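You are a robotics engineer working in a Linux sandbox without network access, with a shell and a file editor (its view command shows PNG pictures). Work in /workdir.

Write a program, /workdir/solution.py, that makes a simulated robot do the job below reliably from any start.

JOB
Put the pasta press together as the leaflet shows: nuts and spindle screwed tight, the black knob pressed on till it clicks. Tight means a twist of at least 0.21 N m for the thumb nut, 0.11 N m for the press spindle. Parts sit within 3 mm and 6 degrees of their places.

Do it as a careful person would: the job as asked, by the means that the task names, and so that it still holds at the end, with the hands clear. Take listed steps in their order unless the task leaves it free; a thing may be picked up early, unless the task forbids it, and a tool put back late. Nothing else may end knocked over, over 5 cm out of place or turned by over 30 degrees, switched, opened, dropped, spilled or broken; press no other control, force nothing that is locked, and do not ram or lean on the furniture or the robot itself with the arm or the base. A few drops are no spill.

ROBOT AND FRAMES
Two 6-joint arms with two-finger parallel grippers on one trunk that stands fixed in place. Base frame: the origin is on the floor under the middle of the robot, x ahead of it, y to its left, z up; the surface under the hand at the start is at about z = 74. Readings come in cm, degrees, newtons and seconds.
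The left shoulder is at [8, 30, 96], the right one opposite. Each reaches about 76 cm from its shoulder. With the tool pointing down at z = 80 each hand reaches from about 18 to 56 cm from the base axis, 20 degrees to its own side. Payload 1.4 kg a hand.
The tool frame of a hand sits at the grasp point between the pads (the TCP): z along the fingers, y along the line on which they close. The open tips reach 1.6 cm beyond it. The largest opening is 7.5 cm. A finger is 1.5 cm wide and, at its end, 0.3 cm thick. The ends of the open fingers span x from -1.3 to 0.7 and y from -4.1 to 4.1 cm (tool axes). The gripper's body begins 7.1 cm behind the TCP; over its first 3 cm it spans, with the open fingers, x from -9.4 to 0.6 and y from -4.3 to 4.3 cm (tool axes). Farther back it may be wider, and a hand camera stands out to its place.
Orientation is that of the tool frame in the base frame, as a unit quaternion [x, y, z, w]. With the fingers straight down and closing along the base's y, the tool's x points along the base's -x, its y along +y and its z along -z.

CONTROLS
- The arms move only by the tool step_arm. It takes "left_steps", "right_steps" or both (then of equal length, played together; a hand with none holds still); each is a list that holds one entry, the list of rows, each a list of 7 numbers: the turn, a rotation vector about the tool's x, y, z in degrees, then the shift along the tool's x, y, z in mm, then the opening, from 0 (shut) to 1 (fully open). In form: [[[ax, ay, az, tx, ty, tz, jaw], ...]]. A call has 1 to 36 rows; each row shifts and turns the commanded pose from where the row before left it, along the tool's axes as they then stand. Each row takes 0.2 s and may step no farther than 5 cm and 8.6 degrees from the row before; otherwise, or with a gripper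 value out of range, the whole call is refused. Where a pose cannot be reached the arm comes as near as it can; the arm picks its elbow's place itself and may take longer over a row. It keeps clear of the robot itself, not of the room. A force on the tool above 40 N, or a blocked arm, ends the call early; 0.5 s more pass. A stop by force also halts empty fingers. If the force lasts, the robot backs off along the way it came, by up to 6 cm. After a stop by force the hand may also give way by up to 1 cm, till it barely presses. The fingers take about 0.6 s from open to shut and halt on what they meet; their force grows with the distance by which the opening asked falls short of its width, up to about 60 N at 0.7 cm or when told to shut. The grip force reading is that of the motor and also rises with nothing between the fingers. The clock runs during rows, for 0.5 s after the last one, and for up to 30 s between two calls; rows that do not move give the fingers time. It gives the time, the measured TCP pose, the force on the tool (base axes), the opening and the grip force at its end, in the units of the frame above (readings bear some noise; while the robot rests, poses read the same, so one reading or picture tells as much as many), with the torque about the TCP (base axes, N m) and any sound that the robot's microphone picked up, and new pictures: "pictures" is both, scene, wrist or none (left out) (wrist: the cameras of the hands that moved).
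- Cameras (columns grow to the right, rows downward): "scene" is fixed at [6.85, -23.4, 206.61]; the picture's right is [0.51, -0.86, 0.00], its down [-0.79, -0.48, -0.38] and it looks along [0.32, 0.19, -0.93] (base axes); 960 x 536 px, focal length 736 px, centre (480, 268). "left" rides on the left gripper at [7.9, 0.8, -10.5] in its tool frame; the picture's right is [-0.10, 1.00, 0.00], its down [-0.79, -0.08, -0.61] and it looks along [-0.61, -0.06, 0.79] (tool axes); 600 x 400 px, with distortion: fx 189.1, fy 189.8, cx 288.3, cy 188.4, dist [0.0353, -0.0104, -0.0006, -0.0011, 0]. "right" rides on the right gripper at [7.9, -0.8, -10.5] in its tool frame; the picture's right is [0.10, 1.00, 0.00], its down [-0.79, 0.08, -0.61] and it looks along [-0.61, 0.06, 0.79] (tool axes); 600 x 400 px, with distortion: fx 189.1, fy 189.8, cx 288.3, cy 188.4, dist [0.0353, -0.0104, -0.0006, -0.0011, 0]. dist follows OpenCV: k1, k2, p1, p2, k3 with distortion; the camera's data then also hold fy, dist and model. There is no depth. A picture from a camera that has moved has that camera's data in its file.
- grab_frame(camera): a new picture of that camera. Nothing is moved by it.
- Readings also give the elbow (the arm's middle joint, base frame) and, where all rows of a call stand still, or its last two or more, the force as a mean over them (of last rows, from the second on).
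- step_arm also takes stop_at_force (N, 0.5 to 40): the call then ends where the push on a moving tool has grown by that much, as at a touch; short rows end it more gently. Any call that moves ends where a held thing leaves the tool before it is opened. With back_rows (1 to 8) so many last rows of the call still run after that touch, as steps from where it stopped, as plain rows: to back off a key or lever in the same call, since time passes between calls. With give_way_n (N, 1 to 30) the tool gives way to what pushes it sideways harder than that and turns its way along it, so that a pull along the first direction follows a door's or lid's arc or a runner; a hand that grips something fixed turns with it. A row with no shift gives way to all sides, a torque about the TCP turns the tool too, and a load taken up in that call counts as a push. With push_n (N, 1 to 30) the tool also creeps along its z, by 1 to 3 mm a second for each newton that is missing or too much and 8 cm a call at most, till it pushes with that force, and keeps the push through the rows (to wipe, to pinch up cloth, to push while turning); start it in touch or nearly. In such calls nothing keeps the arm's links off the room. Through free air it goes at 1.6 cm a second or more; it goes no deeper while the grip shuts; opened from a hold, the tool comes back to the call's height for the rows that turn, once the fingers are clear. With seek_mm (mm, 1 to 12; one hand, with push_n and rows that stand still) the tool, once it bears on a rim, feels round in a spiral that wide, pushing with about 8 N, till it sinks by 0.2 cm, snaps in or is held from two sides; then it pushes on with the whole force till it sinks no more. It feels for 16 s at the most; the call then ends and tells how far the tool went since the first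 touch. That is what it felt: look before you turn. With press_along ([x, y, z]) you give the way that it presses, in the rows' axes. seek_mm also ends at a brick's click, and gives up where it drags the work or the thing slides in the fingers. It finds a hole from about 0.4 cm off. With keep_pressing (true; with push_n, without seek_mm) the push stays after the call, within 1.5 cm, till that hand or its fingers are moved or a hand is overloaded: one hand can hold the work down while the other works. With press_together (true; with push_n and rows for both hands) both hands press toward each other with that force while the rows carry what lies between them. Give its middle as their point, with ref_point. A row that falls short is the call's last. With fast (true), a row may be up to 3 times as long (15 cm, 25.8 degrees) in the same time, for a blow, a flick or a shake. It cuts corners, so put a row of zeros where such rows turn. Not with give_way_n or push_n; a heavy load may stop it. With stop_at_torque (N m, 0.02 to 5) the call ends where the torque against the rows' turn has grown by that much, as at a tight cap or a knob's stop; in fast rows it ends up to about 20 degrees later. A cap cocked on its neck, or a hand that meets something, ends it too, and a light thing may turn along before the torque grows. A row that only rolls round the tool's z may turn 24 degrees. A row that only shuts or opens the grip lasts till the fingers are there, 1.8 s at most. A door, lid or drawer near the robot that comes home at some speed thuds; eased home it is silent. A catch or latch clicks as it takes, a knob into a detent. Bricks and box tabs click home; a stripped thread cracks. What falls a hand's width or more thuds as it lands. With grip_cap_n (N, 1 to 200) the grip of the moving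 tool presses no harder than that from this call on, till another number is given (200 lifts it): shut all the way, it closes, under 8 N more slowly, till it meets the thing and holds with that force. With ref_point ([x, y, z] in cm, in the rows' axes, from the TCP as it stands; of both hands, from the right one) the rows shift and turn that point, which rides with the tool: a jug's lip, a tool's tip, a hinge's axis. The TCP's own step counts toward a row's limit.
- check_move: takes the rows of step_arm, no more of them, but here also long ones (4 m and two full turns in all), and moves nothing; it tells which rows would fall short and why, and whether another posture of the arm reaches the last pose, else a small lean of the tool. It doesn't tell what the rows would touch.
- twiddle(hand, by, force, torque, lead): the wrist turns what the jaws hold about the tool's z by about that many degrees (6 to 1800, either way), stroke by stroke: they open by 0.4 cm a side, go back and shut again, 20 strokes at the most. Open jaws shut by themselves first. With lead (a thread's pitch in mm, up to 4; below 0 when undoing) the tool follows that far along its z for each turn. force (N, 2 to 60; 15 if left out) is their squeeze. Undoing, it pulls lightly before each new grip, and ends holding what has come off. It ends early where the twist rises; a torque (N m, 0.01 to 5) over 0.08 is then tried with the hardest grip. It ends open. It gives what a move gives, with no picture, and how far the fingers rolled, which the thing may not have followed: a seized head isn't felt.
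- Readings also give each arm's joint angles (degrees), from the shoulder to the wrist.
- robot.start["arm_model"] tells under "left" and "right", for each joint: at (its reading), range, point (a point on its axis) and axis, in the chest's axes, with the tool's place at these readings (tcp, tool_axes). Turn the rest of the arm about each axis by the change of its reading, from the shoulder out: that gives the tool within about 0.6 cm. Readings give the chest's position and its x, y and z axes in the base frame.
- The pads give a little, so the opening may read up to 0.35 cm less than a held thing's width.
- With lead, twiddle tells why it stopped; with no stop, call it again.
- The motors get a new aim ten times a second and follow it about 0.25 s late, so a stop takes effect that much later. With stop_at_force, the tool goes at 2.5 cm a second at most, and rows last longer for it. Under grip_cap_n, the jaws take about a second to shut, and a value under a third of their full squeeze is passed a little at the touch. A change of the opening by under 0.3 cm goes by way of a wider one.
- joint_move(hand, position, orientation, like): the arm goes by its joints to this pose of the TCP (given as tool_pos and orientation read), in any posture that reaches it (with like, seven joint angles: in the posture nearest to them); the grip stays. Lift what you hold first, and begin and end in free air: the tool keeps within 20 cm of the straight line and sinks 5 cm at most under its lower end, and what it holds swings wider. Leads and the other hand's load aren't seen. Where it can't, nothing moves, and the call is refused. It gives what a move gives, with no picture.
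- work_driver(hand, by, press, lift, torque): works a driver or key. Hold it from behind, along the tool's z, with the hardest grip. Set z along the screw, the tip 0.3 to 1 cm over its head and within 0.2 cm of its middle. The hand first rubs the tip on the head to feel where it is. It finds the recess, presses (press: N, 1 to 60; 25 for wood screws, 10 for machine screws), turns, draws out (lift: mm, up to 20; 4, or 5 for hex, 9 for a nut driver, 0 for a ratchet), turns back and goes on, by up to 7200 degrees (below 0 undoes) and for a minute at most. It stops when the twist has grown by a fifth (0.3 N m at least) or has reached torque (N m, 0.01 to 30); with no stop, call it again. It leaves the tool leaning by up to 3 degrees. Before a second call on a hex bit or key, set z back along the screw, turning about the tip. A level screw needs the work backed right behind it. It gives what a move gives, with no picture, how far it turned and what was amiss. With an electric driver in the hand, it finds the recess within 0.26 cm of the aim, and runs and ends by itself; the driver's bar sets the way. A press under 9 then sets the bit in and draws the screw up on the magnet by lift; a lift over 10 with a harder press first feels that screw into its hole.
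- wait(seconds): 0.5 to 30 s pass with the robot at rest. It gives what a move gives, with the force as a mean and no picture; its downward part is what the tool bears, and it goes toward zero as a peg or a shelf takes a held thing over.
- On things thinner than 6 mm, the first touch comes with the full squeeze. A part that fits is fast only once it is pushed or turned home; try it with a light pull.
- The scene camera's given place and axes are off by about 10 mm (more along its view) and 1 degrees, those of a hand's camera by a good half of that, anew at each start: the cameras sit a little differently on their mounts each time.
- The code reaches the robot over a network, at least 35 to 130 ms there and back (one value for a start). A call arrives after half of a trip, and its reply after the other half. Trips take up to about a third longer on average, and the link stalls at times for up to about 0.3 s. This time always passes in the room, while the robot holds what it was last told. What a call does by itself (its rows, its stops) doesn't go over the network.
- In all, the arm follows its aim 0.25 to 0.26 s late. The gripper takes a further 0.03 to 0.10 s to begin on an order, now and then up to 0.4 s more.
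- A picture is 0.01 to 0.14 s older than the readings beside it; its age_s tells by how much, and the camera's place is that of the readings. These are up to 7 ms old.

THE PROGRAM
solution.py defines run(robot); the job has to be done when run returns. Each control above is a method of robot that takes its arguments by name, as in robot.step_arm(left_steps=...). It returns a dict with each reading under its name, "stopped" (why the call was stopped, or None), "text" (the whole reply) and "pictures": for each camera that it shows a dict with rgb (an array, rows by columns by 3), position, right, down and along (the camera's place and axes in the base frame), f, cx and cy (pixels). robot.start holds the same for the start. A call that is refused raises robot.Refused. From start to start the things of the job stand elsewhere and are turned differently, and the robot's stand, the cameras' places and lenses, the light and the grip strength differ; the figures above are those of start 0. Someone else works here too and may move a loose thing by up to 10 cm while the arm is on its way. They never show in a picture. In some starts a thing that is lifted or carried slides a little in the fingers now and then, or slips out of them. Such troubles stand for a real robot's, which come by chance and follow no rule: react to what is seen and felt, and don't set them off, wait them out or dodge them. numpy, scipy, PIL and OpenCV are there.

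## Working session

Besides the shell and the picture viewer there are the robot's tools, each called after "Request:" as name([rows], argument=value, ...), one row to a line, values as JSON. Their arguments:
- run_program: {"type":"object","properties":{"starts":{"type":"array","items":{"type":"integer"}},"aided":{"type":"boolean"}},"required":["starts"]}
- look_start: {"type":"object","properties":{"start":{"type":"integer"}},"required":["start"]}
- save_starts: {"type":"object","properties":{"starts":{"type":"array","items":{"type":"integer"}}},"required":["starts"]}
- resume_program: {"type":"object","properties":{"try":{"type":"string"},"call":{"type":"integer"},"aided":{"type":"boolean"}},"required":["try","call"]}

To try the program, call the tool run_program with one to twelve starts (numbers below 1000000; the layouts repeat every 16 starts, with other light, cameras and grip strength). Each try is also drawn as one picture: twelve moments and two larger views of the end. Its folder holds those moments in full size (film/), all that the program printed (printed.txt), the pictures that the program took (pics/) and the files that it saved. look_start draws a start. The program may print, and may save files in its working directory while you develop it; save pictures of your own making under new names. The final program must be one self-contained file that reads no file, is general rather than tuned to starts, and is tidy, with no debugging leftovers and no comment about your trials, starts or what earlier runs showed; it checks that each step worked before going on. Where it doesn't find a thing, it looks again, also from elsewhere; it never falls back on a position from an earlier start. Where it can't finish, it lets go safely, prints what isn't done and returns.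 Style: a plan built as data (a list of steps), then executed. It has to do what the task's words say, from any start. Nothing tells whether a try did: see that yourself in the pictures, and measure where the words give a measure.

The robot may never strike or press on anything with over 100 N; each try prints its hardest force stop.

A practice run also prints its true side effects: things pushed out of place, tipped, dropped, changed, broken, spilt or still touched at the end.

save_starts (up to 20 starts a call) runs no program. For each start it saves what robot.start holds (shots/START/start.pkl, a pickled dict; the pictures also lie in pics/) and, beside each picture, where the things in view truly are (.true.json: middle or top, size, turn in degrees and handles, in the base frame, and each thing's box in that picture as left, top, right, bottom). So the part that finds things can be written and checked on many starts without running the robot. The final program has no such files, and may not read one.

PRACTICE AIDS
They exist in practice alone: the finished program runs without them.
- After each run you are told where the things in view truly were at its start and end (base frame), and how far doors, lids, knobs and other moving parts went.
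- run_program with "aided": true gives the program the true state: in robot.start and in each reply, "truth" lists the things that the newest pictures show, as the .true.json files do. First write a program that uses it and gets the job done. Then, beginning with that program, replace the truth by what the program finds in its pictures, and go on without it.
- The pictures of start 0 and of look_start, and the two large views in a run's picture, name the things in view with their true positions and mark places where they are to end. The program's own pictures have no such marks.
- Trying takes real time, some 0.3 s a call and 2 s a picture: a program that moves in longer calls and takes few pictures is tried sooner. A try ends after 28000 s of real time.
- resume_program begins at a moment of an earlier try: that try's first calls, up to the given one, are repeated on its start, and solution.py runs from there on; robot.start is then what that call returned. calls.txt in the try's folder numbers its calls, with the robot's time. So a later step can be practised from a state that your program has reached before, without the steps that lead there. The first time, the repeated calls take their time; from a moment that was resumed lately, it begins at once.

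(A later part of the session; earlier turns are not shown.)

```bash
cd /workdir && wc -l src/* && cat src/a_geom.py src/b_shapes.py src/c_models.py
```

```text
  119 src/a_geom.py
  127 src/b_shapes.py
   51 src/c_models.py
  139 src/d_picture.py
  222 src/e_world.py
  123 src/f_find.py
  141 src/g_plan.py
  117 src/h_hands.py
  172 src/i_job.py
   16 src/x_collect.py
   56 src/x_dev.py
   62 src/x_exp.py
   36 src/x_fric.py
   32 src/x_grip.py
   11 src/x_run.py
 1424 total
import numpy as np
import cv2
from scipy.spatial.transform import Rotation

UP = np.array([0.0, 0.0, 1.0])
DOWN = np.diag([-1.0, 1.0, -1.0])
SIDE = {"left": -1.0, "right": 1.0}
OTHER = {"left": "right", "right": "left"}


def rot(vector):
    """Rotation matrix of a rotation vector in radians."""
    return cv2.Rodrigues(np.asarray(vector, float))[0]


def rotvec(matrix):
    return Rotation.from_matrix(matrix).as_rotvec()


def turn(axis, degrees):
    return rot(np.eye(3)["xyz".index(axis)] * np.radians(degrees))


def frame(R=np.eye(3), p=(0.0, 0.0, 0.0)):
    T = np.eye(4)
    T[:3, :3], T[:3, 3] = R, p
    return T


def inv(T):
    return frame(T[:3, :3].T, -T[:3, :3].T @ T[:3, 3])


def apply(T, points):
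    return np.asarray(points, float) @ T[:3, :3].T + T[:3, 3]


def shifted(T, by):
    return frame(T[:3, :3], T[:3, 3] + by)


def twist(v):
    """The pose that a small turn v[:3] and shift v[3:] lead to."""
    return frame(rot(v[:3]), v[3:])


def untwist(T):
    return np.r_[rotvec(T[:3, :3]), T[:3, 3]]


def adjoint(T):
    """Carries a small turn and shift from the frame T into the frame that T is given in."""
    A = np.zeros((6, 6))
    A[:3, :3] = A[3:, 3:] = T[:3, :3]
    A[3:, :3] = np.cross(T[:3, 3], T[:3, :3].T).T
    return A


def unit(v):
    return v / np.maximum(np.linalg.norm(v, axis=-1, keepdims=True), 1e-12)


def azimuth(v):
    return np.degrees(np.arctan2(v[1], v[0]))


def wrap(degrees, period=360.0):
    return (degrees + period / 2) % period - period / 2


def tool_pose(point, heading, lean):
    """Tool pose with level closing line, the fingers leaning out along the heading."""
    return frame(turn("z", heading) @ turn("y", -lean) @ DOWN, point)


UPPER_ARM, FOREARM, FOREARM_BEND, WRIST = 26.4, 25.224, 13.762, 7.4
WRIST_IN_TOOL = np.array([-4.4, 0.0, -16.63])
JOINT_RANGE = np.array([[-148, 173], [-88, 118], [2, 175], [-88, 88], [2, 178], [-118, 118]], float)


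def arm_root(hand):
    return np.array([6.0, -30.0 * SIDE[hand], 96.0])


def forward(hand, q):
    """Tool pose, and a point on and the direction of each joint's axis."""
    s = SIDE[hand]
    Z = turn("z", s * q[0])
    ray = lambda a: Z @ [np.sin(np.radians(a)), 0.0, np.cos(np.radians(a))]
    shoulder = arm_root(hand) + 2.0 * Z[:, 0]
    elbow = shoulder + UPPER_ARM * ray(q[1])
    wrist = elbow + FOREARM * ray(q[1] + q[2] - FOREARM_BEND)
    centre = wrist + WRIST * ray(q[1] + q[2] + q[3])
    A = Z @ turn("y", q[1] + q[2] + q[3] - 180)
    R = A @ turn("x", -s * (q[4] - 90)) @ DOWN @ turn("z", s * q[5])
    points = np.array([arm_root(hand), shoulder, elbow, wrist, centre, centre])
    axes = np.array([s * UP, Z[:, 1], Z[:, 1], Z[:, 1], -s * A[:, 0], s * R[:, 2]])
    return frame(R, centre - R @ WRIST_IN_TOOL), points, axes


def inverse(hand, T):
    """Joint angles for a tool pose, or None where it is too far."""
    s = SIDE[hand]
    centre = apply(T, WRIST_IN_TOOL) - arm_root(hand)
    yaw = np.degrees(np.arctan2(centre[1], centre[0]))
    R = turn("z", -yaw) @ T[:3, :3]
    pitch = np.arctan2(R[0, 2], R[2, 2]) % (2 * np.pi)
    side = np.degrees(np.arcsin(np.clip(R[1, 2], -1, 1)))
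    rest = (turn("y", np.degrees(pitch) - 180) @ turn("x", side) @ DOWN).T @ R
    roll = np.degrees(np.arctan2(rest[1, 0], rest[0, 0]))
    x = np.hypot(centre[0], centre[1]) - 2.0 - WRIST * np.sin(pitch)
    z = centre[2] - WRIST * np.cos(pitch)
    c = (x * x + z * z - UPPER_ARM ** 2 - FOREARM ** 2) / (2 * UPPER_ARM * FOREARM)
    if abs(c) > 1:
        return None
    bend = np.arccos(c)
    lift = np.arctan2(x, z) - np.arctan2(FOREARM * np.sin(bend), UPPER_ARM + FOREARM * c)
    lift, elbow = np.degrees(lift), np.degrees(bend) + FOREARM_BEND
    return np.array([s * yaw, lift, elbow, np.degrees(pitch) - lift - elbow, 90 - s * side, s * roll])
from a_geom import *  # build:drop
from scipy.spatial import ConvexHull

ROOM, GREEN, RED, BRASS, WHITE, BLACK, STEEL, POST, RIM, HOLLOW, BLOCK, PAPER, HIDDEN = range(13)


class Lathe:
    """A solid of revolution. Its profile of (radius, height) runs up the outside."""

    def __init__(self, profile, paint, at=(0.0, 0.0)):
        self.profile = np.array(profile, float)
        self.paint = np.broadcast_to(paint, len(profile) - 1)
        self.at = np.array([at[0], at[1], 0.0])
        low, high = self.profile[:, 1].min(), self.profile[:, 1].max()
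        self.centre = self.at + UP * (low + high) / 2
        self.radius = np.hypot(self.profile[:, 0].max(), (high - low) / 2)

    def faces(self):
        return zip(self.profile[:-1], self.profile[1:], self.paint)

    def hit(self, eye, rays):
        """Distance along each ray to the solid, and the paint that is met."""
        o = eye - self.at
        best, paint = np.full(len(rays), np.inf), np.zeros(len(rays), int)
        with np.errstate(all="ignore"):
            for (r0, z0), (r1, z1), colour in self.faces():
                if z0 == z1:
                    t = (z0 - o[2]) / rays[:, 2]
                    r = np.hypot(o[0] + t * rays[:, 0], o[1] + t * rays[:, 1])
                    found = [(t, (r - r0) * (r - r1) <= 0)]
                else:
                    slope = (r1 - r0) / (z1 - z0)
                    e, k = r0 + slope * (o[2] - z0), slope * rays[:, 2]
                    a = rays[:, 0] ** 2 + rays[:, 1] ** 2 - k * k
                    b = rays[:, :2] @ o[:2] - e * k
                    root = np.sqrt(b * b - a * (o[:2] @ o[:2] - e * e))
                    found = [(t, (o[2] + t * rays[:, 2] - z0) * (o[2] + t * rays[:, 2] - z1) <= 0)
                             for t in ((-b - root) / a, (-b + root) / a)]
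                for t, inside in found:
                    nearer = inside & (t > 0) & (t < best)
                    best[nearer], paint[nearer] = t[nearer], colour
        return best, paint

    def edges(self, eye, step):
        """Points on the rims and on the outline seen from the eye, with their tangents."""
        o = eye - self.at
        for r, z in self.profile:
            if r > 0:
                a = np.linspace(0, 2 * np.pi, max(8, int(2 * np.pi * r / step)), endpoint=False)
                c, s = np.cos(a), np.sin(a)
                yield self.at + np.c_[r * c, r * s, z + 0 * a], np.c_[-s, c, 0 * a]
        for (r0, z0), (r1, z1), _ in self.faces():
            if z1 > z0:
                c = (r0 + (r1 - r0) * (o[2] - z0) / (z1 - z0)) / max(np.hypot(o[0], o[1]), 1e-6)
                for a in np.arctan2(o[1], o[0]) + np.array([-1, 1]) * np.arccos(c) if abs(c) < 1 else ():
                    out = np.array([np.cos(a), np.sin(a), 0.0])
                    yield along(self.at + r0 * out + z0 * UP, self.at + r1 * out + z1 * UP, step)

    def distance(self, points):
        """Distance of points from the solid, below zero inside it."""
        d = points - self.at
        q = np.c_[np.hypot(d[:, 0], d[:, 1]), d[:, 2]]
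        best, inside = np.full(len(q), np.inf), np.zeros(len(q), bool)
        for a, b in zip(self.profile, np.roll(self.profile, -1, 0)):
            if a[0] > 0 or b[0] > 0:
                t = np.clip((q - a) @ (b - a) / max((b - a) @ (b - a), 1e-9), 0, 1)
                best = np.minimum(best, np.linalg.norm(q - a - t[:, None] * (b - a), axis=1))
            if a[1] != b[1]:
                t = (q[:, 1] - a[1]) / (b[1] - a[1])
                inside ^= ((a[1] > q[:, 1]) != (b[1] > q[:, 1])) & (q[:, 0] < a[0] + t * (b[0] - a[0]))
        return np.where(inside, -best, best)


class Hull:
    """A convex solid, given by its corners."""

    def __init__(self, corners, paint):
        self.corners, self.paint = np.array(corners, float), paint
        hull = ConvexHull(self.corners)
        self.planes = np.unique(hull.equations.round(6), axis=0)
        self.lines = [sorted(set(hull.simplices[i]) & set(hull.simplices[j]))
                      for i, others in enumerate(hull.neighbors) for j in others
                      if i < j and hull.equations[i, :3] @ hull.equations[j, :3] < 0.999]
        self.centre = (self.corners.min(0) + self.corners.max(0)) / 2
        self.radius = np.linalg.norm(self.corners - self.centre, axis=1).max()

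    def hit(self, eye, rays):
        rate = rays @ self.planes[:, :3].T
        t = -(self.planes[:, :3] @ eye + self.planes[:, 3]) / np.where(rate == 0, 1e-12, rate)
        enter = np.where(rate < 0, t, -np.inf).max(1)
        leave = np.where(rate >= 0, t, np.inf).min(1)
        return np.where((enter < leave) & (enter > 0), enter, np.inf), np.full(len(rays), self.paint)

    def edges(self, eye, step):
        for i, j in self.lines if self.paint not in (PAPER, HIDDEN) else ():
            yield along(self.corners[i], self.corners[j], step)

    def distance(self, points):
        return (points @ self.planes[:, :3].T + self.planes[:, 3]).max(1)


def along(a, b, step):
    n = max(1, int(np.linalg.norm(b - a) / step))
    return a + np.outer((np.arange(n) + 0.5) / n, b - a), np.tile(unit(b - a), (n, 1))


def box(x, y, z, paint, yaw=0.0):
    return Hull(np.array([(a, b, c) for a in x for b in y for c in z]) @ turn("z", yaw).T, paint)


def rod(radius, low, high, paint, at=(0.0, 0.0)):
    return Lathe([(0, low), (radius, low), (radius, high), (0, high)], paint, at)


def cast(bodies, eye, rays):
    """What each ray meets first among bodies, given as (solids, pose): distance, paint, body."""
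    depth, paint, owner = np.full(len(rays), np.inf), np.zeros(len(rays), int), np.full(len(rays), -1)
    for index, (solids, pose) in enumerate(bodies):
        o, d = apply(inv(pose), eye), rays @ pose[:3, :3]
        for solid in solids:
            to = solid.centre - o
            near = np.flatnonzero(to @ to - np.maximum(d @ to, 0) ** 2 < solid.radius ** 2)
            if len(near):
                t, colour = solid.hit(o, d[near])
                first = t < depth[near]
                depth[near[first]], paint[near[first]], owner[near[first]] = t[first], colour[first], index
    return depth, paint, owner
from b_shapes import *  # build:drop

POST_Y, POST_TOP, SEAT_FLOOR, SEAT_RIM = 5.2, 17.65, 4.95, 5.65
SHAPES = {
    "base": [Hull([(x * (5.39 - cut), y * (8.9 - cut), z) for x in (-1, 1) for y in (-1, 1)
                   for cut, z in ((0.09, 0), (0, 0.09), (0, 1.21), (0.09, 1.3))], GREEN),
             box((-3.39, 3.39), (-6.77, 6.77), (3.82, SEAT_FLOOR), GREEN),
             Lathe([(3.2, SEAT_FLOOR), (3.2, SEAT_RIM), (2.4, SEAT_RIM), (2.4, SEAT_FLOOR)], GREEN)]
            + [solid for y in (-POST_Y, POST_Y) for solid in
               (rod(1.0, 1.3, 3.82, GREEN, (0, y)), rod(0.39, SEAT_FLOOR, POST_TOP, POST, (0, y)))],
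    "die": [Lathe([(0, 0), (2.15, 0), (2.3, 0.15), (2.3, 1.82), (2.15, 1.97), (0, 1.97)], BRASS)],
    "barrel": [Lathe([(2.35, 0), (2.79, 0), (2.79, 8.45), (2.35, 8.45), (2.35, 0)], [STEEL, STEEL, RIM, HOLLOW])],
    "piston": [Lathe([(0, 0), (2.29, 0), (2.29, 1.6), (1.1, 1.6), (1.1, 4.17), (0, 4.17)], WHITE)],
    "yoke": [box((-1.8, 1.8), (-6.9, 6.9), (0, 1.8), RED),
             Lathe([(1.5, 1.8), (1.5, 2.15), (0.86, 2.15), (0, 2.15)], [BRASS, BRASS, HOLLOW])]
            + [Lathe([(0.45, 1.805), (0, 1.805)], HOLLOW, (0, y)) for y in (-POST_Y, POST_Y)],
    "nut": [Lathe([(0, 0), (0.9, 0), (0.9, 0.3), (1.48, 0.3), (1.48, 1.6), (0.42, 1.6), (0, 1.6)], [BRASS] * 5 + [HOLLOW])],
    "spindle": [Lathe([(0, 0), (0.74, 0), (0.74, 5.0), (1.4, 5.0), (1.4, 7.55), (0.76, 7.55), (0.76, 9.7),
                       (0.4, 9.9), (0.4, 10.95), (0, 10.95)], STEEL)],
    "stand": [box((-2.98, 2.98), (-2.98, 2.98), (0, 3.55), BLOCK)],
    "wheel": [Lathe([(3.85, 0), (4.53, 0), (4.68, 0.15), (4.68, 0.78), (4.53, 0.93), (3.85, 0.93), (3.7, 0.78),
                     (3.7, 0.15), (3.85, 0)], RED),
              Lathe([(0, 0), (1.39, 0), (1.39, 2.29), (0.7, 2.29), (0, 2.29)], [RED, RED, RED, HOLLOW])]
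             + [box((-3.8, 3.8), (-0.33, 0.33), (0.15, 0.78), RED, a) for a in (0, 60, 120)],
    "knob": [Lathe([(0, 0), (1.09, 0), (1.09, 1.62), (0.69, 2.07), (0, 2.07)], BLACK)],
    "leaflet": [Hull([(x, y, z) for x, z in ((0, 0), (9.2, 26.5), (18.4, 0)) for y in (-21, 21)], PAPER)],
    "leaflet's foot": [Hull([(0.35 * z + x, y, z) for x in (0, 0.2) for y in (-21, 21) for z in (0, 7)], WHITE)],
}
PAINT = {"base": GREEN, "die": BRASS, "barrel": STEEL, "piston": WHITE, "yoke": RED, "nut": BRASS,
         "spindle": STEEL, "stand": BLOCK, "wheel": RED, "knob": BLACK, "leaflet's foot": WHITE}
WEIGHT = {"die": 2.1, "barrel": 3.7, "piston": 0.4, "yoke": 2.3, "nut": 0.7, "spindle": 1.5, "wheel": 1.0, "knob": 0.1}
TURN_PERIOD = {"base": 180, "yoke": 180, "stand": 90, "wheel": 60}

# A finger in three levels, tip first: tool z, x of its two edges, thickness.
FINGER_LEVELS = [(1.42, 0.32, -0.94, 0.27), (-1.56, 0.55, -3.13, 0.63), (-4.4, 0.71, -5.2, 1.65)]


def finger(side):
    rings = [[(x, side * y, z) for x in (near, far) for y in (0, thick)] for z, near, far, thick in FINGER_LEVELS]
    return [Hull(rings[0] + rings[1], BLACK), Hull(rings[1] + rings[2], BLACK),
            Hull([(x, side * y, z) for z, xs in ((-4.4, (0.8, -5.6)), (-6.2, (0.8, -8.8)), (-7.6, (0.8, -9.4)))
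                  for x in xs for y in (-0.1, 2.1)], HIDDEN)]


JAW_LEVELS = [(1.6, 0.7, -1.3, 0.35), (-0.8, 0.7, -2.9, 0.75), (-2.7, 0.7, -5.0, 1.55), (-3.9, 0.7, -6.4, 1.7),
              (-5.2, 0.7, -9.4, 2.55), (-7.6, 0.7, -9.4, 2.6)]
FINGERS = {side: finger(side) for side in (-1, 1)}
PALM = [box((-9.6, 0.8), (-4.4, 4.4), (-10.1, -6.0), HIDDEN), box((-13.0, -0.9), (-3.9, 3.9), (-21.0, -10.1), HIDDEN)]
BOOM = [Hull([(x, y, z) for x, z in ((-1, -12.2), (-1, -10.8), (9, -9.7), (11, -12), (9, -14)) for y in (-2.3, 2.3)], HIDDEN)]
MARK = {"base": (0, 0, 3.5), "die": (0, 0, 1), "barrel": (0, 0, 8.4), "piston": (0, 0, 1.5), "yoke": (0, 3.2, 1), "nut": (0, 0, 0.8),
        "spindle": (0, 0, 7), "stand": (0, 0, 2), "wheel": (0, 0, 0.8), "knob": (0, 0, 1), "leaflet's foot": (1, 0, 3)}
```

```bash
cd /workdir && cat src/d_picture.py src/e_world.py
```

```text
from c_models import *  # build:drop

TABLE_Z = 74.0
WOOD_RGB = np.array([175.0, 130.0, 85.0])
SCORED = (GREEN, RED, BRASS, WHITE, BLACK, HOLLOW)


def ramp(value, low, high):
    return np.clip((value - low) / (high - low), 0.0, 1.0)


class Picture:
    """A camera picture with its lens, its given pose and a colour score for each paint."""

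    def __init__(self, data):
        self.rgb = np.asarray(data["rgb"], np.float32)
        self.focal = np.array([data["f"], data.get("fy", data["f"])], float)
        self.middle = np.array([data["cx"], data["cy"]], float) - 0.5
        self.dist = np.asarray(data["dist"] if data.get("dist") is not None else np.zeros(5), float)
        axes = Rotation.from_matrix(np.c_[data["right"], data["down"], data["along"]]).as_matrix()
        self.given = frame(axes, data["position"])
        self.size = np.array(self.rgb.shape[1::-1])
        self.grade()

    def project(self, points):
        depth = np.maximum(points[..., 2], 1e-3)
        x, y = np.clip(points[..., 0] / depth, -9, 9), np.clip(points[..., 1] / depth, -9, 9)
        (k1, k2, p1, p2, k3), (fx, fy), (cx, cy) = self.dist.tolist(), self.focal.tolist(), self.middle.tolist()
        r2 = np.minimum(x * x + y * y, 5.0)
        scale = 1 + r2 * (k1 + r2 * (k2 + r2 * k3)) + 2 * (p1 * y + p2 * x)
        return np.stack([(x * scale + p2 * r2) * fx + cx, (y * scale + p1 * r2) * fy + cy], -1)

    def rays(self, pixels):
        flat = ((np.asarray(pixels, float) - self.middle) / self.focal).reshape(-1, 1, 2)
        flat = cv2.undistortPoints(flat, np.eye(3), self.dist).reshape(-1, 2)
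        return unit(np.c_[flat, np.ones(len(flat))])

    def shows(self, pixels, margin=0.0):
        half = (self.size - 1) / 2
        return (np.abs(pixels[..., 0] - half[0]) <= half[0] - margin) & (np.abs(pixels[..., 1] - half[1]) <= half[1] - margin)

    def grade(self):
        """Balance the colours on the wooden table top and score every pixel for each paint."""
        spots = np.array([(x, y, TABLE_Z) for x in np.arange(25, 70, 1.5) for y in np.arange(-50, 42, 1.5)])
        pixels = self.project(apply(inv(self.given), spots))
        colours = sample(self.rgb, pixels[self.shows(pixels)][None])[0] if self.shows(pixels).any() else np.zeros((0, 3))
        colours = colours[(colours[:, 0] > 1.12 * colours[:, 1]) & (colours[:, 1] > 1.15 * colours[:, 2])]
        colours = colours[colours[:, 1] > 60]
        if len(colours) > 30:
            self.rgb = self.rgb * (WOOD_RGB / np.median(colours, 0)).astype(np.float32)
        r, g, b = np.moveaxis(np.log(cv2.GaussianBlur(self.rgb, (0, 0), 0.6) + 8.0), 2, 0)
        u, v = r - g, g - b
        level = np.exp(np.maximum(r, g))
        self.score = np.zeros((HIDDEN + 1,) + self.rgb.shape[:2], np.float32)
        self.score[ROOM] = ramp(np.abs(u - 0.32), 0.2, 0.12) * ramp(np.abs(v - 0.42), 0.26, 0.15) * ramp(level, 55, 100)
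        self.score[GREEN] = ramp(-u, 0.02, 0.2) * ramp(level, 170, 140)
        self.score[RED] = ramp(u - v, 0.2, 0.45) * ramp(u, 0.4, 0.6)
        self.score[BRASS] = ramp(v, 0.52, 0.68) * ramp(v - u, 0.0, 0.15)
        self.score[WHITE] = ramp(u + v, 0.45, 0.3) * ramp(level, 105, 135)
        self.score[BLACK] = ramp(level, 105, 80) * ramp(u + v, 0.7, 0.5) * ramp(u, -0.2, -0.05)
        self.score[HOLLOW] = ramp(level, 130, 80)


def sample(image, pixels):
    pixels = np.ascontiguousarray(pixels, np.float32)
    return cv2.remap(image, pixels, None, cv2.INTER_LINEAR, borderMode=cv2.BORDER_REPLICATE)


class Outline:
    """Visible points on the borders between paints, as a camera should see them."""

    def __init__(self, picture, camera, bodies, wanted):
        eye, to_camera = camera[:3, 3], inv(camera)
        parts = [(np.zeros(0, int), np.zeros((0, 3)), np.zeros((0, 3)), np.zeros((0, 3)), np.zeros(0, int))]
        for index in wanted:
            solids, pose = bodies[index]
            o, T = apply(inv(pose), eye), to_camera @ pose
            for k, solid in enumerate(solids):
                step = 2.0 * max(np.linalg.norm(solid.centre - o), 8.0) / picture.focal[0]
                for points, tangents in solid.edges(o, step):
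                    parts.append((np.full(len(points), index), points, apply(T, points), tangents @ T[:3, :3].T, np.full(len(points), k)))
        self.body, self.local, self.seen, tangents, self.solid = (np.concatenate(column) for column in zip(*parts))
        self.pixel = picture.project(self.seen)
        self.normal = unit(picture.project(self.seen + 0.01 * tangents) - self.pixel)[:, ::-1] * [1, -1]
        self.keep((self.seen[:, 2] > 2.0) & picture.shows(self.pixel, 4))
        self.inner = self.outer = np.zeros(len(self.body), int)
        self.clear = np.zeros(len(self.body), bool)
        if not len(self.body):
            return
        offsets = np.array([-2.6, -1.2, -0.15, 0.15, 1.2, 2.6])
        rays = picture.rays(self.pixel + offsets[:, None, None] * self.normal) @ camera[:3, :3].T
        depth, paint, owner = (a.reshape(len(offsets), -1) for a in cast(bodies, eye, rays))
        distance = np.linalg.norm(self.seen, axis=1)
        flip = np.where(owner[2] == owner[3], np.abs(depth[3] - distance) < np.abs(depth[2] - distance),
                        owner[3] == self.body)
        self.normal[flip] *= -1
        depth, paint, owner = (np.where(flip, a[::-1], a) for a in (depth, paint, owner))
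        self.inner, self.outer = paint[2], paint[3]
        self.clear = (paint[0] == paint[2]) & (paint[5] == paint[3])
        self.keep((owner[2] == self.body) & (np.abs(depth[2] - distance) < 0.03 * distance)
                  & (depth[3] > 0.985 * distance) & (paint[2] != paint[3]) & (paint[1] == paint[2])
                  & (paint[4] == paint[3]) & (paint != HIDDEN).all(0) & ((paint[2] != WHITE) | (paint[3] != PAPER)))
        self.keep(np.sort(np.unique(self.pixel // 2, axis=0, return_index=True)[1]))

    def keep(self, which):
        for name, value in vars(self).items():
            setattr(self, name, value[which])

    def match(self, picture, spread):
        """For each point, how far along its normal the picture has that border, and how plainly."""
        reach = np.ceil(min(3 * spread.max(), 24.0)) + 4
        s = np.arange(-reach, reach + 0.25, 0.5)
        line = self.pixel[:, None] + s[:, None] * self.normal[:, None]
        across = self.normal[:, None, ::-1] * [1, -1]
        colour = sum(sample(picture.rgb, line + k * across) for k in (-0.8, 0, 0.8)) / 3
        cell = np.clip(np.rint(line).astype(int), 0, picture.size - 1)
        first, second = (picture.score[paint[:, None], cell[..., 1], cell[..., 0]] for paint in (self.inner, self.outer))
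        before, after = (lambda a: a[:, :-8]), (lambda a: a[:, 8:])
        jump = after(colour) - before(colour)
        slope = cv2.sepFilter2D(colour, -1, np.array([-1, -2, -1.7, 0, 1.7, 2, 1]) / 8.7, np.ones(1))[:, 4:-4]
        strength = np.maximum((slope * unit(jump)).sum(2), 0)
        fit = np.maximum(before(first) - after(first), after(second) - before(second))
        plain = ~np.isin(self.inner, SCORED) & ~np.isin(self.outer, SCORED)
        fit = np.where(plain[:, None], 0.5, fit)
        quality = np.maximum(fit, 0) * strength / (strength + 6.0)
        peak = np.zeros(strength.shape, bool)
        peak[:, 1:-1] = (strength[:, 1:-1] >= strength[:, :-2]) & (strength[:, 1:-1] > strength[:, 2:])
        s = s[4:-4]
        merit = peak * quality * np.sqrt(strength) * np.exp(-0.25 * (s / spread[:, None]) ** 2) * (np.abs(s) <= 3 * spread[:, None])
        rows, at = np.arange(len(merit)), np.clip(merit.argmax(1), 1, len(s) - 2)
        a, b, c = ((slope[rows, at + k] * unit(jump[rows, at])).sum(1) for k in (-1, 0, 1))
        offset = s[at] + 0.5 * np.clip(0.5 * (a - c) / np.minimum(a - 2 * b + c, -1e-6), -1, 1)
        return offset, np.where(merit[rows, at] > 0, quality[rows, at], 0.0)

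    def leverage(self, picture):
        """Pixels along the normal for a turn and a shift of each point in the camera's frame."""
        pull = np.stack([((picture.project(self.seen + 1e-3 * axis) - self.pixel) * self.normal).sum(1)
                         for axis in np.eye(3)], 1) / 1e-3
        return np.c_[np.cross(self.seen, pull), pull]
from d_picture import *  # build:drop


def variances(degrees, cm):
    return np.r_[np.radians(np.broadcast_to(degrees, 3)), np.broadcast_to(cm, 3)] ** 2


class Link:
    """A frame whose pose on its parent is known only as well as the world's covariance says."""

    def __init__(self, world, parent=None, variance=np.zeros(6)):
        self.world, self.parent, self.local = world, parent, np.eye(4)
        self.slot = slice(len(world.cov), len(world.cov) + len(variance))
        world.cov = np.pad(world.cov, (0, len(variance)))
        world.cov[self.slot, self.slot] = np.diag(variance)
        world.links.append(self)

    @property
    def pose(self):
        return self.local if self.parent is None else self.parent.pose @ self.local

    def own_jacobian(self):
        return adjoint(self.pose)

    def jacobian(self):
        J = np.zeros((6, len(self.world.cov))) if self.parent is None else self.parent.jacobian()
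        J[:, self.slot] = self.own_jacobian()
        return J

    def nudge(self, change, undo=False):
        self.local = self.local @ (inv(twist(change)) if undo else twist(change))

    def loosen(self, degrees, cm, keep=1.0):
        cov = self.world.cov
        cov[self.slot] *= keep
        cov[:, self.slot] *= keep
        cov[self.slot, self.slot] += np.diag(variances(degrees, cm))

    def put(self, pose, degrees, cm, parent=None):
        self.parent, self.local = parent, pose if parent is None else inv(parent.pose) @ pose
        self.loosen(degrees, cm, keep=0.0)


class Thing(Link):
    """A part of the press, its base or the spindle's stand."""

    def __init__(self, world, name):
        super().__init__(world)
        self.name, self.kind = name, name.split()[-1]
        self.solids = SHAPES[self.kind]
        self.known = False


class Arm(Link):
    """An arm with the errors of its readings: joint offsets, and a tilt and shift of the shoulder."""

    def __init__(self, world, hand):
        super().__init__(world, world.trunk, np.r_[np.radians([2.2] * 6 + [0.8] * 2), [1.2] * 3] ** 2)
        self.hand, self.errors, self.tied = hand, np.zeros(11), False
        self.tool = Link(world, self, variances(0.3, 0.15))
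        self.camera = Link(world, self.tool, variances(0.5, 0.35))
        self.read, self.joints, self.opening = np.eye(4), None, 0.0

    def shoulder(self):
        root = frame(p=arm_root(self.hand))
        return root @ twist(np.insert(self.errors[6:], 2, 0.0)) @ inv(root)

    def nudge(self, change, undo=False):
        self.errors = self.errors + (-change if undo else change)
        true, self.points, self.axes = forward(self.hand, self.joints + np.degrees(self.errors[:6]))
        self.local = self.shoulder() @ true @ inv(forward(self.hand, self.joints)[0]) @ self.read

    def own_jacobian(self):
        joints = np.c_[self.axes, np.cross(self.points, self.axes)].T
        root = np.delete(adjoint(frame(p=arm_root(self.hand))), 2, axis=1)
        return adjoint(self.parent.pose @ self.shoulder()) @ np.c_[joints, root]

    def follow(self, read, joints, opening):
        """Take over a new reading. What was learnt of the joints' play fades as they move."""
        travel = np.inf if self.joints is None else np.abs(joints - self.joints).sum()
        self.read, self.joints, self.opening = read, joints, opening
        self.nudge(0.0)
        keep = np.exp(-travel / 60.0) * (0.85 if travel > 0.25 else 0.995)
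        self.tool.local = twist(untwist(self.tool.local) * np.exp(-travel / 60.0))
        self.tool.loosen(0.3 * np.sqrt(1 - keep ** 2), 0.15 * np.sqrt(1 - keep ** 2), keep)

    def joints_for(self, pose):
        """The joint readings at which the tool truly has this pose, or None if it is too far."""
        q = inverse(self.hand, inv(self.parent.pose @ self.shoulder()) @ pose @ inv(self.tool.local))
        return None if q is None else q - np.degrees(self.errors[:6])

    def joints_now(self):
        q = self.joints_for(self.tool.pose)
        return q if q is not None and np.abs(q - self.joints).max() < 5 else self.joints

    def pose_at(self, joints):
        return self.parent.pose @ self.shoulder() @ forward(self.hand, joints + np.degrees(self.errors[:6]))[0] @ self.tool.local

    def root(self):
        return apply(self.parent.pose, arm_root(self.hand))

    def bearing(self, point):
        return azimuth(point - self.root())

    def off_the_trunk(self, pose):
        return apply(inv(self.parent.pose) @ pose, [WRIST_IN_TOOL, self.camera.local[:3, 3]])[:, 0].min() > 21.0

    def fingers(self):
        return [(FINGERS[side], self.tool.pose @ frame(p=(0, side * self.opening / 2, 0))) for side in (-1, 1)]


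class View:
    """A hand's picture, the reading that goes with it, and what fitting it to the world gave."""

    def __init__(self, arm, data):
        self.arm, self.picture = arm, Picture(data)
        self.reading = (arm.read, arm.joints, arm.opening)
        self.camera, self.support = arm.camera.pose, {}

    def confirms(self, thing):
        good, seen = self.support.get(thing, (0, 0))
        return good >= max(10, 0.55 * seen)


class World:
    """Where everything is, in the frame of the press's base, kept by a Kalman filter on outlines."""

    def __init__(self, names):
        self.cov, self.links = np.zeros((0, 0)), []
        self.trunk = Link(self)
        self.trunk.local = frame(p=-TABLE_Z * UP)
        self.arms = {hand: Arm(self, hand) for hand in SIDE}
        self.things = {name: Thing(self, name) for name in names}
        self.random = np.random.default_rng(0)

    def known(self):
        return [thing for thing in self.things.values() if thing.known]

    def held(self, hand):
        return [thing for thing in self.known() if thing.parent is self.arms[hand].tool]

    def nudge(self, change, undo=False):
        for link in self.links:
            link.nudge(change[link.slot], undo)

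    def scene(self, arm):
        """The bodies before a hand's camera, and the links of those whose outlines are fitted."""
        other = self.arms[OTHER[arm.hand]]
        bodies = [(thing.solids, thing.pose) for thing in self.known()] + arm.fingers()
        bodies += [(PALM, arm.tool.pose), (PALM + BOOM, other.tool.pose)] + other.fingers()
        return bodies, self.known() + [arm.tool] * 2

    def settle(self, view, change, ignored):
        """Pull the outlines onto the picture from a first guess; the world is left as it was."""
        camera, picture, size = view.arm.camera, view.picture, len(self.cov)
        widest = 8.0
        while True:
            self.nudge(change)
            bodies, links = self.scene(view.arm)
            outline = Outline(picture, camera.pose, bodies, range(len(links)))
            relative = [adjoint(inv(camera.pose)) @ (link.jacobian() - camera.jacobian()) for link in links]
            self.nudge(change, undo=True)
            groups = [(links[i], relative[i], outline.body == i) for i in np.unique(outline.body)]
            lever = outline.leverage(picture)
            A = np.zeros((len(lever), size))
            for _, J, own in groups:
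                A[own] = lever[own] @ J
            coarse = np.maximum(1.0, 15.0 / np.linalg.norm(outline.seen, axis=1))
            spread = np.minimum(np.sqrt((A @ self.cov * A).sum(1) + 0.6 * coarse ** 2), widest * coarse)
            offset, quality = outline.match(picture, spread)
            trust = (quality > 0.1) * np.minimum(quality / 0.5, 1) * np.where(outline.clear, 1.0, 0.4)
            bias = np.c_[0.15 * outline.normal, np.full(len(lever), 0.25)] * coarse[:, None]
            wanted, error = offset + A @ change, offset
            for scale in (1.0, 0.6, 0.45):
                H, g = np.zeros((size, size)), np.zeros(size)
                weight = trust / (1 + (error / (scale * spread)) ** 2) / (0.3 * spread ** 2 + 0.1)
                for link, J, own in groups:
                    if link not in ignored and np.mean(trust[own] > 0) > 0.3:
                        L, B, w = np.c_[lever[own], wanted[own]], bias[own], weight[own]
                        M = L.T * w @ L - L.T * w @ B @ np.linalg.solve(B.T * w @ B + np.eye(3), B.T * w @ L)
                        H += J.T @ M[:6, :6] @ J
                        g += J.T @ M[:6, 6]
                cov = np.linalg.solve(np.eye(size) + self.cov @ H, self.cov)
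                change = cov @ g
                error = wanted - A @ change
            if widest <= 0.8:
                break
            widest = (spread / coarse).max()
            widest = max(0.8, widest * (0.85 if np.abs((error - offset) / coarse).max() > 0.5 * widest else 0.5))
        agrees = (quality > 0.1) & (np.abs(error) < coarse)
        support = {link: (0, 0) for link in links}
        for link, _, own in groups:
            support[link] = (support[link][0] + agrees[own].sum(), support[link][1] + own.sum())
        return change, (cov + cov.T) / 2, support

    def fit(self, view, guess=None, tries=1, need=None):
        """Learn from a view, unless it fails to show the needed thing. What it does not bear out has no say."""
        guess = np.zeros(len(self.cov)) if guess is None else guess
        starts = [guess] + [self.random.multivariate_normal(guess, 0.3 * self.cov, check_valid="ignore") for _ in range(tries - 1)]
        results = [self.settle(view, start, ()) for start in starts]
        change, cov, support = max(results, key=lambda result: sum(good for good, _ in result[2].values()))
        doubted = [link for link, (good, seen) in support.items() if 0 < good < 0.4 * seen]
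        if doubted:
            change, cov, support = self.settle(view, change, doubted)
        view.support = support
        if need is not None and not view.confirms(need):
            return False
        self.nudge(change)
        self.cov, view.camera = cov, view.arm.camera.pose
        return True

    def guess(self, view, thing, seen):
        """The likeliest change that puts a thing about where it was seen, in the camera's frame."""
        camera = view.arm.camera
        J = adjoint(inv(thing.pose)) @ (thing.jacobian() - camera.jacobian())
        miss = untwist(inv(thing.pose) @ camera.pose @ seen)
        return self.cov @ J.T @ np.linalg.solve(J @ self.cov @ J.T + np.diag(variances(4.0, 0.4)), miss)

    def recall(self, view):
        """Set an arm to the reading at which a view was taken."""
        view.arm.follow(*view.reading)
        view.camera = view.arm.camera.pose
```

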